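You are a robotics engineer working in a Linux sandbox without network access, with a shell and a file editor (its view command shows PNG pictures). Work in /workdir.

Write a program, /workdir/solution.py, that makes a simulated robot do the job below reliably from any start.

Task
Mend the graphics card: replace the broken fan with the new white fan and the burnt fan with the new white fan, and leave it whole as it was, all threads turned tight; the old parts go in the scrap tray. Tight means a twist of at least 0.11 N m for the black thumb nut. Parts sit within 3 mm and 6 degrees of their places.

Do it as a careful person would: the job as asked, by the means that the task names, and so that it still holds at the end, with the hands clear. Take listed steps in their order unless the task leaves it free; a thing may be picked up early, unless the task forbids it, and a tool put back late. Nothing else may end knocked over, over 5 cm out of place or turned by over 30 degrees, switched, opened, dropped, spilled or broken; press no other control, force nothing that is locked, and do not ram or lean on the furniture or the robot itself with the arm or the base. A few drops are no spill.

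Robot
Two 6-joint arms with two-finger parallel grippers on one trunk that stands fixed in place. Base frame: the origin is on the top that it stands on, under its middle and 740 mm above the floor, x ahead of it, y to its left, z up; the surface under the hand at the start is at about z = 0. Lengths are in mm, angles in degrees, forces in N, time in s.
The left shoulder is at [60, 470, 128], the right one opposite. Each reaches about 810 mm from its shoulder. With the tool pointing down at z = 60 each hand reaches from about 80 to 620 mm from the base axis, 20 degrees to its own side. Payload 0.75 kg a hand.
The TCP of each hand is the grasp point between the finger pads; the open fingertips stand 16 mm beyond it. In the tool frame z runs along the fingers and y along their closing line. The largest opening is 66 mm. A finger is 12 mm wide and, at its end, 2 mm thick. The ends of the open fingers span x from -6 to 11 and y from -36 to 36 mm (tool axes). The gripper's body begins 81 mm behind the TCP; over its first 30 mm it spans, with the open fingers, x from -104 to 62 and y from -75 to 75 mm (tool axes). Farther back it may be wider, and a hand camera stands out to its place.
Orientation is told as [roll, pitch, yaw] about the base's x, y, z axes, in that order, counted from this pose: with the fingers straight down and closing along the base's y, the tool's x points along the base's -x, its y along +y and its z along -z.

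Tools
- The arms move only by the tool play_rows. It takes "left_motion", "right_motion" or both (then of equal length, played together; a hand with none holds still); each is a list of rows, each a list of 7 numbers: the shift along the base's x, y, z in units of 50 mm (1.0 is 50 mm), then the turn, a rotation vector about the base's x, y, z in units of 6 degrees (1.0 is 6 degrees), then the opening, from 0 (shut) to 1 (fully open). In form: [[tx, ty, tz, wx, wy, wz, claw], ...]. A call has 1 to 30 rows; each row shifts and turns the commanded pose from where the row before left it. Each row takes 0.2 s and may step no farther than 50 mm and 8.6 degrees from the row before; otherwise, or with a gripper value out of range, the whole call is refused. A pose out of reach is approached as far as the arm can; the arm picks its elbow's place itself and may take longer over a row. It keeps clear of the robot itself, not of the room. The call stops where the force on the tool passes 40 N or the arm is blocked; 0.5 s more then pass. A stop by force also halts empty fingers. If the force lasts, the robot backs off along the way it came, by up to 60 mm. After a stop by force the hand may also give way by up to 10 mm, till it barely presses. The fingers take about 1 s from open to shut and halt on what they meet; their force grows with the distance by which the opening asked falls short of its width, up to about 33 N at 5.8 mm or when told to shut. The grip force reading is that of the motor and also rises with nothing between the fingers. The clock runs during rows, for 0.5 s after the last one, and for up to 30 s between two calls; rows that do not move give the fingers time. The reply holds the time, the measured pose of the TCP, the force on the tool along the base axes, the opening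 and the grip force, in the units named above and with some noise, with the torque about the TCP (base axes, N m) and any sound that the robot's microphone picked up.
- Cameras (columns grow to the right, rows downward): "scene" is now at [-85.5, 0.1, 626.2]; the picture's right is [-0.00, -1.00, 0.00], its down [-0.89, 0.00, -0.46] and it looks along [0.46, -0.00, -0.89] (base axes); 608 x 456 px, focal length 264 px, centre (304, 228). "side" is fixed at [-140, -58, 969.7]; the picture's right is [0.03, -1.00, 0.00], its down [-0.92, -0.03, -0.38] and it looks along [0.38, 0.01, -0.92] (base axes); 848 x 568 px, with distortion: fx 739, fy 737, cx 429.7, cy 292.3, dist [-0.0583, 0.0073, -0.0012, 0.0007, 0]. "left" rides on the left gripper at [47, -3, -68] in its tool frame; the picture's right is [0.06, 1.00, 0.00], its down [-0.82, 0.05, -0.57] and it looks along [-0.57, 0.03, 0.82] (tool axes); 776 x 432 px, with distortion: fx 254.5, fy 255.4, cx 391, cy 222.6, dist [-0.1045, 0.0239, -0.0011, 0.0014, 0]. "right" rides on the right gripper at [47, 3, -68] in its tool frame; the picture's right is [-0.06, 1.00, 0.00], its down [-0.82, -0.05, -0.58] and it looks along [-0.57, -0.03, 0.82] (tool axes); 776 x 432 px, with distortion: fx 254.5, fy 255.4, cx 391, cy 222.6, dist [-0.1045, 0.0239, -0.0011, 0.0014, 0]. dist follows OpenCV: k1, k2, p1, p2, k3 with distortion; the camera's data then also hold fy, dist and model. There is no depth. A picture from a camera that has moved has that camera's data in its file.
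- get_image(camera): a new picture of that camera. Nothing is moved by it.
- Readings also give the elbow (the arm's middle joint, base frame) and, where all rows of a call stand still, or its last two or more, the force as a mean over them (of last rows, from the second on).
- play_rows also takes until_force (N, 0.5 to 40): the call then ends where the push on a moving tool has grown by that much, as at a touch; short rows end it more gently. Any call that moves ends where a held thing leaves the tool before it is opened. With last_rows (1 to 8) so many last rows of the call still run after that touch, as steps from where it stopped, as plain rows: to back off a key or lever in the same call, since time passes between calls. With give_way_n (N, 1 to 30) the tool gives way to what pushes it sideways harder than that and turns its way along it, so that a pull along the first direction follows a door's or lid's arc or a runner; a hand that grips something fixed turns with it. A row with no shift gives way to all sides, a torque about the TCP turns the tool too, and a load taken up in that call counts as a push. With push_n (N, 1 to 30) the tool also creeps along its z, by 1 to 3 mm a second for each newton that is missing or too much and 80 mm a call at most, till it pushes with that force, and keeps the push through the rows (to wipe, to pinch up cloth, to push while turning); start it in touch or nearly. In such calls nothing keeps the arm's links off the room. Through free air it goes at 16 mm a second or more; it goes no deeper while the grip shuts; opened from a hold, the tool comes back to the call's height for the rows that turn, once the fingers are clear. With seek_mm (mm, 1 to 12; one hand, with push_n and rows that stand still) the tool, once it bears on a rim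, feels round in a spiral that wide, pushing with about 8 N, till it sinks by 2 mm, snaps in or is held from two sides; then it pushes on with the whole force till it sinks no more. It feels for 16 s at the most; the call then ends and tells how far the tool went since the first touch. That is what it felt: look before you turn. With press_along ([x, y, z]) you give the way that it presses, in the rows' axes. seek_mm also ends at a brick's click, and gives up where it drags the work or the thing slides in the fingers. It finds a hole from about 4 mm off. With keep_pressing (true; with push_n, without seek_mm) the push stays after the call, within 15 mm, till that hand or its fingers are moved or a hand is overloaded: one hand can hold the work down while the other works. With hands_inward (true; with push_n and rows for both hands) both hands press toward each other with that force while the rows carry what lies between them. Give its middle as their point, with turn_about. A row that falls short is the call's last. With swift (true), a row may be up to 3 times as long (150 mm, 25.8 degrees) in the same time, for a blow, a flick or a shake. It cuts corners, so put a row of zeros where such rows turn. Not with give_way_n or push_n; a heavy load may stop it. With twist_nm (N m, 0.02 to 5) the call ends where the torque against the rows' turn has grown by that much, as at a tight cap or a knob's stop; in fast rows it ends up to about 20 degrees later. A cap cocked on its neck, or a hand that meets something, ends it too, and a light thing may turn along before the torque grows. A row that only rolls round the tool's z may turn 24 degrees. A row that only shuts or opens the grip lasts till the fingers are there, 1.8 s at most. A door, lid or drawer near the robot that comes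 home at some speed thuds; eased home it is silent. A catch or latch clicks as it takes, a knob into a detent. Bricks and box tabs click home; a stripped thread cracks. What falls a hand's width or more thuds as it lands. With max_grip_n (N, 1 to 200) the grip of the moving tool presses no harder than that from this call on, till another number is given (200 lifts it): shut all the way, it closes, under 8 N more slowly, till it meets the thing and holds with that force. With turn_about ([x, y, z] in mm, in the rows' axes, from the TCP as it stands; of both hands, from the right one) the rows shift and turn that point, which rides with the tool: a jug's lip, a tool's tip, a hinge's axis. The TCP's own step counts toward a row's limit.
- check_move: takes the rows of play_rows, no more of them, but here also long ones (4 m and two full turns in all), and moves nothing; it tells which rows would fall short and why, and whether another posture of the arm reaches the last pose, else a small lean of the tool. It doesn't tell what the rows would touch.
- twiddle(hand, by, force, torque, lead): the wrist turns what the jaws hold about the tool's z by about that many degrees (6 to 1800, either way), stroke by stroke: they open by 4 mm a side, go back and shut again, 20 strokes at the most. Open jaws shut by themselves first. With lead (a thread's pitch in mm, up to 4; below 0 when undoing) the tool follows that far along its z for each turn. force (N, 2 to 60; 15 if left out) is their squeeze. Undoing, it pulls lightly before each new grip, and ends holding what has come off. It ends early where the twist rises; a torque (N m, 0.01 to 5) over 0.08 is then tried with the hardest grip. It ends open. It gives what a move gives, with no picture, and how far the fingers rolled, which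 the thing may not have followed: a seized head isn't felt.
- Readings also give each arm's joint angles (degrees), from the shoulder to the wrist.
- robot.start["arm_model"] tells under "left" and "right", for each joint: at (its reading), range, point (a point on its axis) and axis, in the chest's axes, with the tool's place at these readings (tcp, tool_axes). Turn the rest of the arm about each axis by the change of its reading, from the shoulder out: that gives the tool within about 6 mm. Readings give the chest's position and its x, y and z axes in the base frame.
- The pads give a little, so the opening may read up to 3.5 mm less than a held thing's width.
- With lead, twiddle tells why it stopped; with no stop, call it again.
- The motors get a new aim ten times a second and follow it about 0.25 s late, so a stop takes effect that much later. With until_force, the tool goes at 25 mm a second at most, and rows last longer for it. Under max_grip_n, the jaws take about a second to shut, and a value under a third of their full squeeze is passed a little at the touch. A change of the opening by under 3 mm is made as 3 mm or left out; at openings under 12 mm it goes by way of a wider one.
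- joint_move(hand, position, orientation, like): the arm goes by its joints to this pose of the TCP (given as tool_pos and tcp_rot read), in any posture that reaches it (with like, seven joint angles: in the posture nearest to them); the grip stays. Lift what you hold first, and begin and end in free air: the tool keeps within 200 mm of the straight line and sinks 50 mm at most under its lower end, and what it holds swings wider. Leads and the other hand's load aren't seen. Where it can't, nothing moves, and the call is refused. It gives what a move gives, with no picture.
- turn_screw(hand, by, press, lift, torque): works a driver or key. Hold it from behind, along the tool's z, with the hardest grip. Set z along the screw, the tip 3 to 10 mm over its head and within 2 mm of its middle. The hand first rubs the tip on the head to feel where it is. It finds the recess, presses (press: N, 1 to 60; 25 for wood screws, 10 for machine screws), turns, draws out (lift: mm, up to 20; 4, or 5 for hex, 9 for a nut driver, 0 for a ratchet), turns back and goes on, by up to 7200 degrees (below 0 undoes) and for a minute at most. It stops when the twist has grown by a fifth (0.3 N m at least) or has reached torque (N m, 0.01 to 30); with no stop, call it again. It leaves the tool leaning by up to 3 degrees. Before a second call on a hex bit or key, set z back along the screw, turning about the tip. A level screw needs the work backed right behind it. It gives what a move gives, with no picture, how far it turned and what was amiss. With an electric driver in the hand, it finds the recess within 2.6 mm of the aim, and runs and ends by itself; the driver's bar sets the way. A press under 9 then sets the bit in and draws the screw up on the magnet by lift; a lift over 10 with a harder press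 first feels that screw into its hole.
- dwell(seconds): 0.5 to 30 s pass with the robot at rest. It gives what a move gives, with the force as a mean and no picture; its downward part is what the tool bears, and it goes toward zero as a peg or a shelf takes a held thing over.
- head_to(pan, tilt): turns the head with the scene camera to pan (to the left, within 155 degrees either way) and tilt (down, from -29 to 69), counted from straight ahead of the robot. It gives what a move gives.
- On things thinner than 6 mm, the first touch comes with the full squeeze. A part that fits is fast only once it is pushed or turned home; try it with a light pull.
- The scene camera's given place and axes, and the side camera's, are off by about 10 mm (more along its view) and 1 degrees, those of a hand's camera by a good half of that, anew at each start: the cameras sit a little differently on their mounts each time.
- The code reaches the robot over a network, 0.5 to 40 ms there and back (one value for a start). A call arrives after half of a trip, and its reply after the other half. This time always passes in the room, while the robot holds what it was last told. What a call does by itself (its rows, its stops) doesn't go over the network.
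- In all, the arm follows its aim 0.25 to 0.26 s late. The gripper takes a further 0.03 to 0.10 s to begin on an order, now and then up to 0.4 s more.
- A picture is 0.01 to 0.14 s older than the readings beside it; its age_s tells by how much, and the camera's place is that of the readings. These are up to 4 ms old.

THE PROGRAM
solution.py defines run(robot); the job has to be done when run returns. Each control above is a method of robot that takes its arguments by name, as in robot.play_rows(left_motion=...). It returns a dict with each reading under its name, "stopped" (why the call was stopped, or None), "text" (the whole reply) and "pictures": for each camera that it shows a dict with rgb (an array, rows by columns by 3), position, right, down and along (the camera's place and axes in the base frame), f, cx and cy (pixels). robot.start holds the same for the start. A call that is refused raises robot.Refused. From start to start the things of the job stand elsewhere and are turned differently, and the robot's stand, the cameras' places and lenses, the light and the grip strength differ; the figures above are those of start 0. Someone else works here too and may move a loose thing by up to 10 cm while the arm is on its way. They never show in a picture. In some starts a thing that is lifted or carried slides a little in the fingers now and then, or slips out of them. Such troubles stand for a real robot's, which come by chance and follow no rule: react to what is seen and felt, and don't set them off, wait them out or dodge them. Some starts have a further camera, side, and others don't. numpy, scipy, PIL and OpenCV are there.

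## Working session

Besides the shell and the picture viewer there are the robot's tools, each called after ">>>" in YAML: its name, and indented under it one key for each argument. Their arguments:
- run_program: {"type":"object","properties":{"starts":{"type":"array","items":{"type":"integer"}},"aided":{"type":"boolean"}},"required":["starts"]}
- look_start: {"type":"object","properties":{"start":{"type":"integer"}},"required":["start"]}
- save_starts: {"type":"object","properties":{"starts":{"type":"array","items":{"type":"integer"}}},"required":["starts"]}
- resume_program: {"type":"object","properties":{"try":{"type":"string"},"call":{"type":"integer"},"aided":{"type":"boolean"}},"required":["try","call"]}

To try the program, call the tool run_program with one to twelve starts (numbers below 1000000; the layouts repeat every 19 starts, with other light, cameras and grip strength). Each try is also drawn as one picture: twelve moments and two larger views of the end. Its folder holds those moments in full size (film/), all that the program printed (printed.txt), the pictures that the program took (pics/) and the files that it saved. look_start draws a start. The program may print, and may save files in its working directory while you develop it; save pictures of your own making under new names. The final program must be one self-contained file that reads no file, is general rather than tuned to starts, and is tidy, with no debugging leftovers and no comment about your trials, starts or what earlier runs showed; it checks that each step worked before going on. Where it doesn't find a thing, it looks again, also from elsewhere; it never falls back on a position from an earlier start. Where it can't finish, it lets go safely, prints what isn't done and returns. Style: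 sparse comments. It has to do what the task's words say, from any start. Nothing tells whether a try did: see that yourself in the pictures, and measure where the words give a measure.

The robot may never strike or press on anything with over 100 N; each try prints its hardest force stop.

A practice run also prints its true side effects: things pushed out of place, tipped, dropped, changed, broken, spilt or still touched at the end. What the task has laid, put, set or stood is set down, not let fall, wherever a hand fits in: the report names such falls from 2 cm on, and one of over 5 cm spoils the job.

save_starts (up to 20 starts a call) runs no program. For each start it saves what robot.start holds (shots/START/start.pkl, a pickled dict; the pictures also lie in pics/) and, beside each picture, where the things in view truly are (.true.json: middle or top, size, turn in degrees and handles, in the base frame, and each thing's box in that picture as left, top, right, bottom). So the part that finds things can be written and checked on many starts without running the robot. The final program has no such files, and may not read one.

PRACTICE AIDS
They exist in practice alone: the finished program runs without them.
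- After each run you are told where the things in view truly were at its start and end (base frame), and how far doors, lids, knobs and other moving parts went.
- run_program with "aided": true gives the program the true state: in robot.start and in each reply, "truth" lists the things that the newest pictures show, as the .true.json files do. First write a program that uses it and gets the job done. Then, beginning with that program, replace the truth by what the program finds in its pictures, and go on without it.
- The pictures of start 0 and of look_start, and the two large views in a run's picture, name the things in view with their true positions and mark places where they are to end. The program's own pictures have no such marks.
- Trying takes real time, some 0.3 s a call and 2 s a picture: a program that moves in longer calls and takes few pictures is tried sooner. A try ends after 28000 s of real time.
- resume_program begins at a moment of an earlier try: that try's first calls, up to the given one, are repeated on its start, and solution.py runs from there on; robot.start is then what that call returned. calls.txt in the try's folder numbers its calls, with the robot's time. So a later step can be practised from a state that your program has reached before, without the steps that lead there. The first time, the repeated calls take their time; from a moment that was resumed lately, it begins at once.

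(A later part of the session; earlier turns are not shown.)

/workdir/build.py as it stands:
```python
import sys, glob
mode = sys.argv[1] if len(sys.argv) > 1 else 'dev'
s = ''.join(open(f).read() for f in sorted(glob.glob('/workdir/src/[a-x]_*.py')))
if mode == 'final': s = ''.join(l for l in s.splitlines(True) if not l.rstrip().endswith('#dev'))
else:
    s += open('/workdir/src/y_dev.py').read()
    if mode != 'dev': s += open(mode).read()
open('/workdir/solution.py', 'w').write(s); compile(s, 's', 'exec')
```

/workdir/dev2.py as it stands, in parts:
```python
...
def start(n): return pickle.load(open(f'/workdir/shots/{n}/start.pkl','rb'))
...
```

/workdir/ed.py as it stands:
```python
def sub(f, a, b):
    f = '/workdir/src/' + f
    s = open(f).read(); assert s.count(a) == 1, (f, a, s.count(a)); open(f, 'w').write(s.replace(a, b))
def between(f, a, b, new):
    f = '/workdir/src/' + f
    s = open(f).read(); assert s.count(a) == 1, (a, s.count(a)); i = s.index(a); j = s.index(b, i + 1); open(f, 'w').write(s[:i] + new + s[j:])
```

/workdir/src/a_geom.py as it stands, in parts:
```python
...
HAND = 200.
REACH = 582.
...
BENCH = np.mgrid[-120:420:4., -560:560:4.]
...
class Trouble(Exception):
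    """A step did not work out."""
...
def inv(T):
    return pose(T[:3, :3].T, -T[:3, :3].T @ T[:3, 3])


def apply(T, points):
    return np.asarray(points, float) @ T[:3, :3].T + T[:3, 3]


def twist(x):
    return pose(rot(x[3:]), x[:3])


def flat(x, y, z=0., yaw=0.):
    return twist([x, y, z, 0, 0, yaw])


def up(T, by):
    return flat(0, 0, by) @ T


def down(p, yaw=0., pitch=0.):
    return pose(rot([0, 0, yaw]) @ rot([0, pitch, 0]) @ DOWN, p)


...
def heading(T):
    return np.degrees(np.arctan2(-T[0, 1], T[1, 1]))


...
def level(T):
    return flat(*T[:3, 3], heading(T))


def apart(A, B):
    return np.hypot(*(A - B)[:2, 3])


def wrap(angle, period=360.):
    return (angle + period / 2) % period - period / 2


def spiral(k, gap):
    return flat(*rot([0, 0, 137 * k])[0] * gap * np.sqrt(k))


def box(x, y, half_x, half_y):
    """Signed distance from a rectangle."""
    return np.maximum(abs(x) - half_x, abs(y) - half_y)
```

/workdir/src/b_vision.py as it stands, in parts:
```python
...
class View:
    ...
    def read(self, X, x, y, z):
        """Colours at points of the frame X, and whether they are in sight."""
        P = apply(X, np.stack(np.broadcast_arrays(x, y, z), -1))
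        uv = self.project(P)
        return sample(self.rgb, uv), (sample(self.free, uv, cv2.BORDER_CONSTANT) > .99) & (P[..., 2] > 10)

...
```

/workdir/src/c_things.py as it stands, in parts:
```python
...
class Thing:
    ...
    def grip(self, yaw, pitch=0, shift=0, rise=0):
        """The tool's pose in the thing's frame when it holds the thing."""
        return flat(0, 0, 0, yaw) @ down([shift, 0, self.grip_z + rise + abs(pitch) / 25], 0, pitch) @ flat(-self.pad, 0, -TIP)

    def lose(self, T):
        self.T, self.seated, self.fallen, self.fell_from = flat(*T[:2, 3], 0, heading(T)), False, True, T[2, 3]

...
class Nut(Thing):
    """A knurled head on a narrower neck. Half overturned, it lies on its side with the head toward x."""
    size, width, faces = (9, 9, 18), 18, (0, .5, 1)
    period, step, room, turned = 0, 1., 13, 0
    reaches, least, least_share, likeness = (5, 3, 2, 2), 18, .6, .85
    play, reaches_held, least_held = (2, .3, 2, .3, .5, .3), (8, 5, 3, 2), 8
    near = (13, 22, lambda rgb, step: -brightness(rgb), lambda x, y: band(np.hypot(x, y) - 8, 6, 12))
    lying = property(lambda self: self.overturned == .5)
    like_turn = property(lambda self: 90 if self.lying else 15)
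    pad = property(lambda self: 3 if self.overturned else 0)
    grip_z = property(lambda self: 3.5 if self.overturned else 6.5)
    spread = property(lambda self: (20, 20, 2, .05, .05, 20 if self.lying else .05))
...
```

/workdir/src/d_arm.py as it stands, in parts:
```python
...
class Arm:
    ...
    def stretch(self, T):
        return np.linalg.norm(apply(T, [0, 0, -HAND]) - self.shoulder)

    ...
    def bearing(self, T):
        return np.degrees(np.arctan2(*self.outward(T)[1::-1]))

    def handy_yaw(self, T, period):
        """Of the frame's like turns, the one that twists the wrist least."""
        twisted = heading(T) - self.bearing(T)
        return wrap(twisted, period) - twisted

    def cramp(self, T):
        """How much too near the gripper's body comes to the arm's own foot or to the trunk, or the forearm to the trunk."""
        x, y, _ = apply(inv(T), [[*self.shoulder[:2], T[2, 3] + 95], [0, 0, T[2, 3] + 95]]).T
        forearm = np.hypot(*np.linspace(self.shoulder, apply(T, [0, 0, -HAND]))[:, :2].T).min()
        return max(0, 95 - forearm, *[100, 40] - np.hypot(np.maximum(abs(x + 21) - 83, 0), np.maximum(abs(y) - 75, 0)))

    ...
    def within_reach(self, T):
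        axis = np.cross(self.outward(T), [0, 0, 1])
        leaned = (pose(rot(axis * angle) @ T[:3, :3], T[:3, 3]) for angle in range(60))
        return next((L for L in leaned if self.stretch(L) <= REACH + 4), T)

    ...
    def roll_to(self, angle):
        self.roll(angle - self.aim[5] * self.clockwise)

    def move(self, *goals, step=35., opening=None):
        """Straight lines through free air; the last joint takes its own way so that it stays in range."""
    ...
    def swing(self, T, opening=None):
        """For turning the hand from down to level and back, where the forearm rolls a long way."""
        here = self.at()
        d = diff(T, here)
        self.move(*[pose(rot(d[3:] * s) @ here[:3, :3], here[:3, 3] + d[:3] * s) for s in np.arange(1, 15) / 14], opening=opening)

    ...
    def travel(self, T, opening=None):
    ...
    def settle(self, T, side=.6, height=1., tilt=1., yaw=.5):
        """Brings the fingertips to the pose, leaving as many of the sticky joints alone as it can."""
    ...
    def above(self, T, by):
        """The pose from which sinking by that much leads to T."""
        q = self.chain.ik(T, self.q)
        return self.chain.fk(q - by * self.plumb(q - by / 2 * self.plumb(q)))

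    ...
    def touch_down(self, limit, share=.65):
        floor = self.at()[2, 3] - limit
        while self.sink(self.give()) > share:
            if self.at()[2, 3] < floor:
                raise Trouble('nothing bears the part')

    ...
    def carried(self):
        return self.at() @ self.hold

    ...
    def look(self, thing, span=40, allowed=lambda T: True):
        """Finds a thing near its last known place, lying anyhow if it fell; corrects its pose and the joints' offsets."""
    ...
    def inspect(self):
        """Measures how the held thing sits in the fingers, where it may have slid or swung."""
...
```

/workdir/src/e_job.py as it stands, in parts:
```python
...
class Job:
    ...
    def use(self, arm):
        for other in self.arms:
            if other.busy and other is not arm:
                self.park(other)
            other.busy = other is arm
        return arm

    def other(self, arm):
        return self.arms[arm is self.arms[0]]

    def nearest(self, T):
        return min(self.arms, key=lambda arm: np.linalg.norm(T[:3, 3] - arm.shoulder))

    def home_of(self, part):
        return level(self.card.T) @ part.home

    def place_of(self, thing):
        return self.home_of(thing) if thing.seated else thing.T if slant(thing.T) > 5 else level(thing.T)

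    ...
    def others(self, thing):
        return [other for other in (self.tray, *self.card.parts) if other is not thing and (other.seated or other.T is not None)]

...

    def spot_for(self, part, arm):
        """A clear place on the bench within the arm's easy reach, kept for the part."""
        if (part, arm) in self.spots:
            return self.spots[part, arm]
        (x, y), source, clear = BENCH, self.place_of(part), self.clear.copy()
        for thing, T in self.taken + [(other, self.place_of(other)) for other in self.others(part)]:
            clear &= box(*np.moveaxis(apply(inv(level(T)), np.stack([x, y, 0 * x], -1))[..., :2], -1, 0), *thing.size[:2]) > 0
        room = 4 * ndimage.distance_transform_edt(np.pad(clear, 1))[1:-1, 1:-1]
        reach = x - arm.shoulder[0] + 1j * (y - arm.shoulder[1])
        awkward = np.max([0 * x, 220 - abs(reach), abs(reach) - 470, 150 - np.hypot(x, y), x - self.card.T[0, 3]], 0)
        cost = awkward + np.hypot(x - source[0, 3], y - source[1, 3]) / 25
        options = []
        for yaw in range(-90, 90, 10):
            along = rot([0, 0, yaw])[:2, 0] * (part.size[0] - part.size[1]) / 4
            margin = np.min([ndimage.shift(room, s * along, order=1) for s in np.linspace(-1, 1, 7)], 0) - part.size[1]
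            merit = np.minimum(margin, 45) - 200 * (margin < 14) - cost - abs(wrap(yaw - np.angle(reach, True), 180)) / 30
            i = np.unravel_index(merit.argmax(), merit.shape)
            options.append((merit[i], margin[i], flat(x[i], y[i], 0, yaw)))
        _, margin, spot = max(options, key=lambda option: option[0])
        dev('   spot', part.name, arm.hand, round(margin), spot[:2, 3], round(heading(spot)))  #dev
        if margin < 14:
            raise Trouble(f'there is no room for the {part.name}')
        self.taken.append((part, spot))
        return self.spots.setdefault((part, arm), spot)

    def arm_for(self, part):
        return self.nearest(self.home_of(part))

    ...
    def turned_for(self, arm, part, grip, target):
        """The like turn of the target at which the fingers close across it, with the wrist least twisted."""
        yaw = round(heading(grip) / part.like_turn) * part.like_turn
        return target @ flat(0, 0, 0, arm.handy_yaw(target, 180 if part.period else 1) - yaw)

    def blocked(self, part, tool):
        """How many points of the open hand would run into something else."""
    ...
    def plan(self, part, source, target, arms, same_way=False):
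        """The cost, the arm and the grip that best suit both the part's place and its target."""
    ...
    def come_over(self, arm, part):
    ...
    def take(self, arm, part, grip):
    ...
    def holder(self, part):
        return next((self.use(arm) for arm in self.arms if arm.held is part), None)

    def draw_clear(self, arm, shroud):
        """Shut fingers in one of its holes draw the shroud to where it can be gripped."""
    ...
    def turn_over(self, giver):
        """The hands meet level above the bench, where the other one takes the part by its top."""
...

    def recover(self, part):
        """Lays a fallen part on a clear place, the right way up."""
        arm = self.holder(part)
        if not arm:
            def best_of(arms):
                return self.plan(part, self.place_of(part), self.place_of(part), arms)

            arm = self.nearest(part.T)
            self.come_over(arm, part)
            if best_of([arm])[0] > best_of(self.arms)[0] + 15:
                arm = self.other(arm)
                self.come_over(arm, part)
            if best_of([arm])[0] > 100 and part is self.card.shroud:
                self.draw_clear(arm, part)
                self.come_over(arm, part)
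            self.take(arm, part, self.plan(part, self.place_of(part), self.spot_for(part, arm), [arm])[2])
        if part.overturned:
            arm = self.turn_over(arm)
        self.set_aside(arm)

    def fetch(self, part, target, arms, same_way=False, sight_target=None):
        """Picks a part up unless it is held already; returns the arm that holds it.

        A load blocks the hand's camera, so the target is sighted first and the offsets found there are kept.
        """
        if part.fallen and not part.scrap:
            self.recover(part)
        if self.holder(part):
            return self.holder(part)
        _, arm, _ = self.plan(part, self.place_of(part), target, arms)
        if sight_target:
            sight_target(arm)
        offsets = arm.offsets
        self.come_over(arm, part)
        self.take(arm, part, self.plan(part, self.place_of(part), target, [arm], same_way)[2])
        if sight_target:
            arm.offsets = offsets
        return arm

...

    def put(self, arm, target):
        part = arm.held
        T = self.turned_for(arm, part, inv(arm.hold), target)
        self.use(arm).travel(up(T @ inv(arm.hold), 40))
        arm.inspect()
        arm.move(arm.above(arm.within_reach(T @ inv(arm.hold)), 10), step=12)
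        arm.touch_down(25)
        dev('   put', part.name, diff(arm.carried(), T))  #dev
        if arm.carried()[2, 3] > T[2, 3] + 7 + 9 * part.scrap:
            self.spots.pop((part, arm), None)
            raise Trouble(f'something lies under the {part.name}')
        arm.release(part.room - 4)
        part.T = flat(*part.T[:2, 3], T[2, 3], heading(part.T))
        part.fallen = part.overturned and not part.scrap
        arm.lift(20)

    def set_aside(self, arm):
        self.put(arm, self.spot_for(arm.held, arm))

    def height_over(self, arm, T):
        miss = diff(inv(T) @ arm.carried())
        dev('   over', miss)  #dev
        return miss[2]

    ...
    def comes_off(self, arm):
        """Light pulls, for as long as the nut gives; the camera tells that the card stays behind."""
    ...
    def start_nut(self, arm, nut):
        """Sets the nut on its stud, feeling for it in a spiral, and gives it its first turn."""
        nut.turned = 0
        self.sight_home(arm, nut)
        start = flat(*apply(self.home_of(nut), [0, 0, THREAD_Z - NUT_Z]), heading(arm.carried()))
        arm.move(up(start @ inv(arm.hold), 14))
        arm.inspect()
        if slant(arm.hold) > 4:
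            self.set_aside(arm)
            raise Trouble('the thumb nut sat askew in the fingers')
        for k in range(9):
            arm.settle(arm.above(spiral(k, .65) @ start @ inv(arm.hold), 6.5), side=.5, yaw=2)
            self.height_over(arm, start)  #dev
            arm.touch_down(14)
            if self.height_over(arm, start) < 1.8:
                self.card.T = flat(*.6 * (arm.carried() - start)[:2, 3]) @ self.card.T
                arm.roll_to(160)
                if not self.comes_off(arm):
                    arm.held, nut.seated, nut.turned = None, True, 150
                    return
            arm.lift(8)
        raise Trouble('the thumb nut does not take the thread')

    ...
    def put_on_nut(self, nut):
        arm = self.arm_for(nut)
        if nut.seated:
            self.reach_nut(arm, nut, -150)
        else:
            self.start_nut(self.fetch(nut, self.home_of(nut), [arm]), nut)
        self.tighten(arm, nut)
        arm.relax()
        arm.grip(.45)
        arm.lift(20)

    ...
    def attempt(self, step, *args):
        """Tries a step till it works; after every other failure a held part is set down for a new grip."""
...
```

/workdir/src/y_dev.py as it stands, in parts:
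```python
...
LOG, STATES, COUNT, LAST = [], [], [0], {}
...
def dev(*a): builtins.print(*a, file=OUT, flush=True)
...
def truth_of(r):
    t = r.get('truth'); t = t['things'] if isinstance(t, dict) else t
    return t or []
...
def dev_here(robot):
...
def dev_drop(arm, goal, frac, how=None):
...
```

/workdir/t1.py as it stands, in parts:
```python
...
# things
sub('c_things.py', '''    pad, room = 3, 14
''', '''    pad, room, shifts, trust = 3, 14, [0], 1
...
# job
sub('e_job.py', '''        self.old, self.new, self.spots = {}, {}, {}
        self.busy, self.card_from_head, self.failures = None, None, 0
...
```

View /workdir/start0/pics/000_side.png

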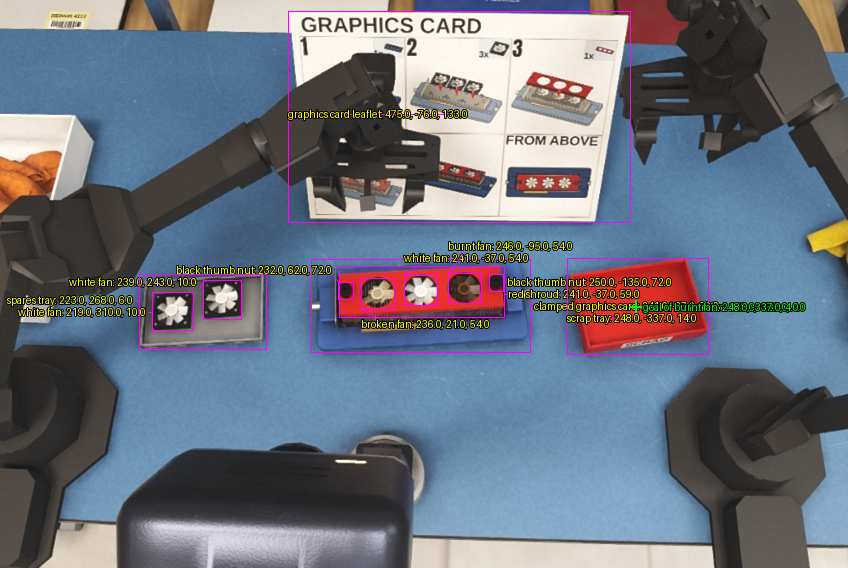

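```bash
cd /workdir; python3 - <<'EOF'
exec(open('ed.py').read())
sub('c_things.py', "    size, width, faces = (9, 9, 18), 18, (0, .5, 1)\n", "    size, width, faces, leans = (9, 9, 18), 18, (0, .5, 1), (33, -42)\n")
between('e_job.py', "    def spot_for(self, part, arm):", "        reach = x - arm.shoulder[0]", '''    def room_for(self, part):
        """How far each point of the bench is from other things and from the places kept for them."""
        points, clear = np.stack([*BENCH, 0 * BENCH[0]], -1), self.clear.copy()
        for thing, T in self.taken + [(other, self.place_of(other)) for other in self.others(part)]:
            clear &= box(*np.moveaxis(apply(inv(level(T)), points)[..., :2], -1, 0), *thing.size[:2]) > 0
        return 4 * ndimage.distance_transform_edt(np.pad(clear, 1))[1:-1, 1:-1]

    def spot_for(self, part, arm):
        """A clear place on the bench within the arm's easy reach, kept for the part."""
        if (part, arm) in self.spots:
            return self.spots[part, arm]
        (x, y), source, room = BENCH, self.place_of(part), self.room_for(part)
''')
between('e_job.py', "    def recover(self, part):", "    def fetch(self, part", '''    def tipping_place(self, arm, nut):
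        """A clear place over which the hand can lean both ways."""
        def tools(T):
            return [T @ nut.grip(0, pitch) @ flat(0, 0, -back) for pitch in nut.leans for back in (0, 45)]

        def cost(T):
            beyond = [max(arm.stretch(tool) - REACH, apply(tool, [0, 0, -HAND])[0] - self.card.T[0, 3]) for tool in tools(T)]
            beyond += [0, self.arm_for(nut).stretch(T @ nut.grip(0)) - REACH]
            return apart(T, nut.T) / 10 + 5 * max(beyond) + sum(100 * self.blocked(nut, P) + 3 * arm.cramp(P) for P in tools(T))

        spots = [flat(x, y) for x, y in BENCH[:, ::6, ::6][:, self.room_for(nut)[::6, ::6] > 25].T]
        places = [T @ flat(0, 0, 0, arm.bearing(T) + yaw) for T in spots for yaw in (-115, -90, -65, 65, 90, 115)
                  if 200 < np.hypot(*(T[:3, 3] - arm.shoulder)[:2]) < 560]
        if not places:
            raise Trouble('there is no room for the thumb nut')
        dev('   tipping', len(places), [(round(cost(T)), round(sum(map(arm.strain, tools(T)[::2]))), T[:2, 3].tolist(), round(heading(T))) for T in sorted(places, key=cost)[:3]])  #dev
        return min(sorted(places, key=cost)[:60], key=lambda T: cost(T) + sum(map(arm.strain, tools(T)[::2])))

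    def stand_up(self, arm, nut):
        """Tips a fallen nut onto its neck, a quarter turn at a time; only a view from the side tells its ends apart."""
        place = self.tipping_place(arm, nut)
        T = place @ flat(0, 0, 0, arm.handy_yaw(place @ inv(arm.hold), 180 if nut.lying else 1))
        arm.travel(up(T @ inv(arm.hold), 40))
        for _ in range(5):
            self.lower(arm, T)
            nut.lose(nut.T)
            arm.travel(up(place @ nut.grip(0, -30), 30), opening=1)
            if not arm.look(nut, 0):
                break
            if not nut.overturned:
                nut.fallen = False
                return
            turn = wrap(heading(nut.T) - heading(place)) * nut.lying
            if abs(wrap(turn, 180)) > 25:
                break
            nut.T, back = flat(*nut.T[:3, 3], heading(place) + turn), int(abs(turn) > 90)
            self.take(arm, nut, nut.grip(180 * back, nut.leans[back]))
            T = level(nut.T) @ twist([0, 0, 10.5, 0, nut.leans[1] - nut.leans[0], 0]) @ flat(0, 0, -9)
            arm.swing(up(T @ inv(arm.hold), 20))
        raise Trouble('the thumb nut does not stand up')

    def recover(self, part):
        """Lays a fallen part on a clear place, the right way up."""
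        arm, nut = self.holder(part), isinstance(part, Nut)
        if not arm:
            def best_of(arms):
                return self.plan(part, self.place_of(part), self.home_of(part) if nut else self.place_of(part), arms)

            arm = self.nearest(part.T)
            self.come_over(arm, part)
            if best_of([arm])[0] > best_of(self.arms)[0] + 15:
                arm = self.other(arm)
                self.come_over(arm, part)
            if best_of([arm])[0] > 100 and part is self.card.shroud:
                self.draw_clear(arm, part)
                self.come_over(arm, part)
            self.take(arm, part, self.plan(part, self.place_of(part), self.spot_for(part, arm), [arm])[2])
        if nut and part.fallen:
            return self.stand_up(arm, part)
        self.set_aside(self.turn_over(arm) if part.overturned else arm)

''')
between('e_job.py', "    def put(self, arm, target):", "        arm.move(arm.above(arm.within_reach(T @ inv(arm.hold)), 10)", '''    def put(self, arm, target):
        T = self.turned_for(arm, arm.held, inv(arm.hold), target)
        self.use(arm).travel(up(T @ inv(arm.hold), 40))
        arm.inspect()
        self.lower(arm, T)

    def lower(self, arm, T):
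        part = arm.held
''')
sub('e_job.py', '''        for k in range(9):
            arm.settle(arm.above(spiral(k, .65) @ start @ inv(arm.hold), 6.5), side=.5, yaw=2)
            self.height_over(arm, start)  #dev
            arm.touch_down(14)
            if self.height_over(arm, start) < 1.8:
                self.card.T = flat(*.6 * (arm.carried() - start)[:2, 3]) @ self.card.T
                arm.roll_to(160)
                if not self.comes_off(arm):
                    arm.held, nut.seated, nut.turned = None, True, 150
                    return
''', '''        for k in range(14):
            arm.settle(arm.above(spiral(k, .7 + .1 * (self.failures % 3)) @ start @ inv(arm.hold), 6.5), side=.5, yaw=2)
            self.height_over(arm, start)  #dev
            arm.touch_down(14)
            if self.height_over(arm, start) < 2.8:
                miss = (arm.carried() - start)[:2, 3]
                arm.roll_to(160)
                if not self.comes_off(arm):
                    self.card.T = flat(*.6 * miss) @ self.card.T
                    arm.held, nut.seated, nut.turned = None, True, 150
                    return
''')
sub('e_job.py', '''        else:
            self.start_nut(self.fetch(''', '''        else:
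            nut.fallen |= self.failures == 4
            self.start_nut(self.fetch(''')
EOF
cat > exp_t.py <<'EOF'

def main(robot):
    rng = np.random.default_rng(int(abs(robot.start['left_tool_pos'][0]) * 10) + SEED)
    job = dev_here(robot)
    def nuts():
        r = robot.get_image(camera='scene')
        return [(np.round(t['centre']).tolist(), round(t['tilt']), round(t['yaw'])) for t in truth_of(r) if t['name'] == 'black thumb nut']
    real = Job.lower
    def lower(self, arm, T):
        real(self, arm, T); dev('   TRUE', [(np.round(t['centre']).tolist(), round(t['tilt']), round(t['yaw'])) for t in LAST['truth'] if t['name'] == 'black thumb nut'])
    Job.lower = lower
    def drop(nut):
        if nut.fallen: return job.recover(nut)
        if done: return
        arm = job.fetch(nut, job.home_of(nut), [job.arm_for(nut)])
        done.append(1)
        T = down([*job.home_of(nut)[:2, 3], 150], arm.bearing(job.home_of(nut)))
        dev_drop(arm, T, rng.uniform(0, 1))
        dev('DROP #%d' % (len(LOG) - 1), nut.T[:2, 3].round(), nuts())
        raise Trouble('test drop')
    for k in range(CYCLES):
        done = []
        nut = job.card.nuts[k % 2]
        if not job.attempt(drop, nut): builtins.print('GAVE UP'); break
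        dev('PRINT result', nut.T[:2, 3].round(), nuts(), 'failures', job.failures)
    job.attempt(job.leave)
CYCLES, SEED = 4, 0
def print(*a): dev('PRINT', *a)
EOF
python3 build.py exp_t.py; for r in 067_start200 067_start203 067_start205 067_start206 067_start209; do echo $r; grep -A1 'STEP take_off_shroud' runs/$r/dev.txt | head -2; done
```

```text
067_start200
STEP take_off_shroud t 283.9
   call 212
067_start203
STEP take_off_shroud t 276.4
   call 207
067_start205
STEP take_off_shroud t 295.8
   call 215
067_start206
STEP take_off_shroud t 280.0
   call 206
067_start209
STEP take_off_shroud t 269.2
   call 197
```

>>> resume_program:
  try: "067_start200"
  call: 212
  aided: true

```text
start 200: the program ran to its end; ended at 306 s after 21 calls; force stops 0; side effects: none; picture: runs/071_start200/film.png
truly, at the start (base frame, mm): clamped graphics card middle [170.0, 123.0, 36.0], turned -103.0 degrees; white fan middle [254.0, 428.0, 10.0], turned 154.0 degrees; white fan middle [170.0, 123.0, 54.0], turned -103.0 degrees; white fan middle [201.0, 365.0, 10.0], turned -120.0 degrees; red shroud middle [170.0, 123.0, 59.0], turned -103.0 degrees; black thumb nut middle [194.0, 219.0, 72.0], turned -103.0 degrees; black thumb nut middle [147.0, 27.0, 72.0], turned -103.0 degrees; broken fan middle [184.0, 179.0, 54.0], turned -103.0 degrees; burnt fan middle [157.0, 67.0, 54.0], turned -103.0 degrees; vga scrap top [234.0, -152.0, 4.0], turned -57.0 degrees; yellow cloth middle [293.0, -487.0, 18.0], its own corners [[178.0, -502.0, 2.0], [280.0, -482.0, 1.0], [345.0, -409.0, 6.0], [255.0, -539.0, 2.0]], 22% lying open; spares tray middle [222.0, 401.0, 6.0], turned -120.0 degrees; graphics card leaflet middle [465.0, 155.0, 133.0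], turned -83.0 degrees; scrap tray middle [234.0, -152.0, 14.0], turned -57.0 degrees
truly, at the end (base frame, mm): clamped graphics card middle [170.0, 123.0, 36.0], turned -103.0 degrees; white fan middle [255.0, 428.0, 10.0], turned 154.0 degrees; white fan middle [170.0, 123.0, 54.0], turned -103.0 degrees; white fan middle [201.0, 365.0, 10.0], turned -120.0 degrees; red shroud middle [170.0, 123.0, 59.0], turned -103.0 degrees; black thumb nut middle [126.0, 346.0, 9.0], turned -42.0 degrees; black thumb nut middle [-27.0, 186.0, 9.0], turned -61.0 degrees; broken fan middle [184.0, 179.0, 54.0], turned -103.0 degrees; burnt fan middle [157.0, 67.0, 54.0], turned -103.0 degrees; vga scrap top [234.0, -152.0, 4.0], turned -57.0 degrees; yellow cloth middle [293.0, -487.0, 18.0], its own corners [[178.0, -502.0, 2.0], [280.0, -482.0, 1.0], [345.0, -409.0, 6.0], [255.0, -539.0, 2.0]], 22% lying open; spares tray middle [222.0, 401.0, 6.0], turned -120.0 degrees; graphics card leaflet middle [465.0, 155.0, 133.0], turned -83.0 degrees; scrap tray middle [234.0, -152.0, 14.0], turned -57.0 degrees
```

```bash
cd /workdir; cut -c1-220 runs/071_start200/dev.txt | head -70
```

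```text
STATE /workdir/runs/067_start200/states.pkl 212 take_off_shroud
STEP drop thumb nut t 283.9
   call 212
   plan 0 left yaw 0 pitch 0 [0. 0.]
   look #0 left thumb nut [(0.84, [-2.0, 1.0, 0.0, 0.0])] [(47, 0.85, 0.3), (46, 0.84, 0.3)] off [-0.3 -0.3  1.   3.   0.5 -0.6] T [ -26.6  273.     1.  -114.6    0. ]
   plan 0 left yaw 0 pitch 0 [0. 0.]
   look #1 left thumb nut [(0.8, [-4.0, 2.0, 0.0, 0.0])] [(55, 0.92, 0.3), (52, 0.9, 0.3)] off [-0.3 -0.2  1.   3.2  0.8 -0.6] T [ -25.9  275.2    0.9 -114.6    0. ]
   settle 3 [-0.09 -0.33  1.75  0.24  0.36 -0.02]
   settle 4 [-0.4  -0.21  0.37  0.03  0.34 -0.29]
   TEXT 302.3 heard: thud
   dropped: the thumb nut slipped out of the fingers
DROP #1 [154. 226.] [([126.0, 346.0, 9.0], 0, -42), ([-27.0, 186.0, 9.0], 0, -61)]
PRINT drop: test drop
STEP drop thumb nut t 304.7
   call 231
PRINT Traceback (most recent call last):
  File "solution.py", line 1831, in run
    if 'main' in globals(): main(robot)
                            ~~~~^^^^^^^
  File "solution.py", line 1916, in main
    if not job.attempt(drop, nut): builtins.print('GAVE UP'); break
           ~~~~~~~~~~~^^^^^^^^^^^
  File "solution.py", line 1730, in attempt
    step(*args)
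    ~~~~^^^^^^^
  File "solution.py", line 1905, in drop
    if nut.fallen: return job.recover(nut)
                          ~~~~~~~~~~~^^^^^
  File "solution.py", line 1404, in recover
    self.come_over(arm, part)
    ~~~~~~~~~~~~~~^^^^^^^^^^^
  File "solution.py", line 1262, in come_over
    self.sight(arm, part, flat(0, 0, 0, yaw) @ down([10, 0, 115 + 20 * part.fallen]), 1)
    ~~~~~~~~~~^^^^^^^^^^^^^^^^^^^^^^^^^^^^^^^^^^^^^^^^^^^^^^^^^^^^^^^^^^^^^^^^^^^^^^^^^^
  File "solution.py", line 1101, in sight
    if not arm.look(thing, 12 if close else 40, unclaimed):
           ~~~~~~~~^^^^^^^^^^^^^^^^^^^^^^^^^^^^^^^^^^^^^^^
  File "solution.py", line 974, in look
    fits += self.locate(thing, places, span, limit, allowed)
            ~~~~~~~~~~~^^^^^^^^^^^^^^^^^^^^^^^^^^^^^^^^^^^^^
  File "solution.py", line 961, in locate
    dev_look(self, thing, found, fits)  #dev
    ~~~~~~~~^^^^^^^^^^^^^^^^^^^^^^^^^^
  File "solution.py", line 1797, in dev_look
    head = ('   look #%d %s %s' % (len(LOG) - 1, arm.hand, thing.name + ' OVER' * thing.overturned), [(round(float(s), 2), diff(inv(thing.T) @ T)[[0, 1, 2, 5]].round(0).tolist()) for s, T in found[:2]], info)
                                                                        ~~~~~~~~^~~~~~~~~~~~~~~~~~
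TypeError: can't multiply sequence by non-int of type 'float'
```

```bash
cd /workdir; sed -i "s/thing.name + ' OVER' \* thing.overturned/thing.name + (' OVER%s' % thing.overturned if thing.overturned else '')/" src/y_dev.py; python3 build.py exp_t.py
```

```text
(no output)
```

>>> resume_program:
  try: "067_start200"
  call: 212
  aided: true

```text
start 200: the program ran to its end; ended at 829 s after 312 calls; force stops 2, the hardest at 47 N; side effects: none; picture: runs/072_start200/film.png
truly, at the start (base frame, mm): clamped graphics card middle [170.0, 123.0, 36.0], turned -103.0 degrees; white fan middle [254.0, 428.0, 10.0], turned 154.0 degrees; white fan middle [170.0, 123.0, 54.0], turned -103.0 degrees; white fan middle [201.0, 365.0, 10.0], turned -120.0 degrees; red shroud middle [170.0, 123.0, 59.0], turned -103.0 degrees; black thumb nut middle [194.0, 219.0, 72.0], turned -103.0 degrees; black thumb nut middle [147.0, 27.0, 72.0], turned -103.0 degrees; broken fan middle [184.0, 179.0, 54.0], turned -103.0 degrees; burnt fan middle [157.0, 67.0, 54.0], turned -103.0 degrees; vga scrap top [234.0, -152.0, 4.0], turned -57.0 degrees; yellow cloth middle [293.0, -487.0, 18.0], its own corners [[178.0, -502.0, 2.0], [280.0, -482.0, 1.0], [345.0, -409.0, 6.0], [255.0, -539.0, 2.0]], 22% lying open; spares tray middle [222.0, 401.0, 6.0], turned -120.0 degrees; graphics card leaflet middle [465.0, 155.0, 133.0], turned -83.0 degrees; scrap tray middle [234.0, -152.0, 14.0], turned -57.0 degrees
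truly, at the end (base frame, mm): clamped graphics card middle [170.0, 123.0, 36.0], turned -103.0 degrees; white fan middle [256.0, 428.0, 10.0], turned 154.0 degrees; white fan middle [170.0, 123.0, 54.0], turned -103.0 degrees; white fan middle [201.0, 364.0, 10.0], turned -120.0 degrees; red shroud middle [170.0, 122.0, 59.0], turned -104.0 degrees; black thumb nut middle [-21.0, 229.0, 9.0], turned -113.0 degrees; black thumb nut middle [162.0, 69.0, 68.0], turned 107.0 degrees; broken fan middle [183.0, 179.0, 54.0], turned -103.0 degrees; burnt fan middle [156.0, 66.0, 54.0], turned -103.0 degrees; vga scrap top [234.0, -152.0, 4.0], turned -57.0 degrees; yellow cloth middle [293.0, -487.0, 18.0], its own corners [[178.0, -502.0, 2.0], [280.0, -482.0, 1.0], [345.0, -409.0, 6.0], [255.0, -539.0, 2.0]], 22% lying open; spares tray middle [222.0, 401.0, 6.0], turned -120.0 degrees; graphics card leaflet middle [465.0, 155.0, 133.0], turned -83.0 degrees; scrap tray middle [234.0, -152.0, 14.0], turned -57.0 degrees; orange staff t-shirt middle [327.0, 797.0, 48.0], its own corners (two of the hem, then the upper outer ends) [[336.0, 703.0, 8.0], [308.0, 807.0, 6.0], [457.0, 717.0, 16.0], [268.0, 728.0, 5.0]], the middle of its top edge [360.0, 908.0, 8.0], 12% lying open; wash basket middle [350.0, 805.0, 35.0], turned -90.0 degrees
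GAVE UP
```

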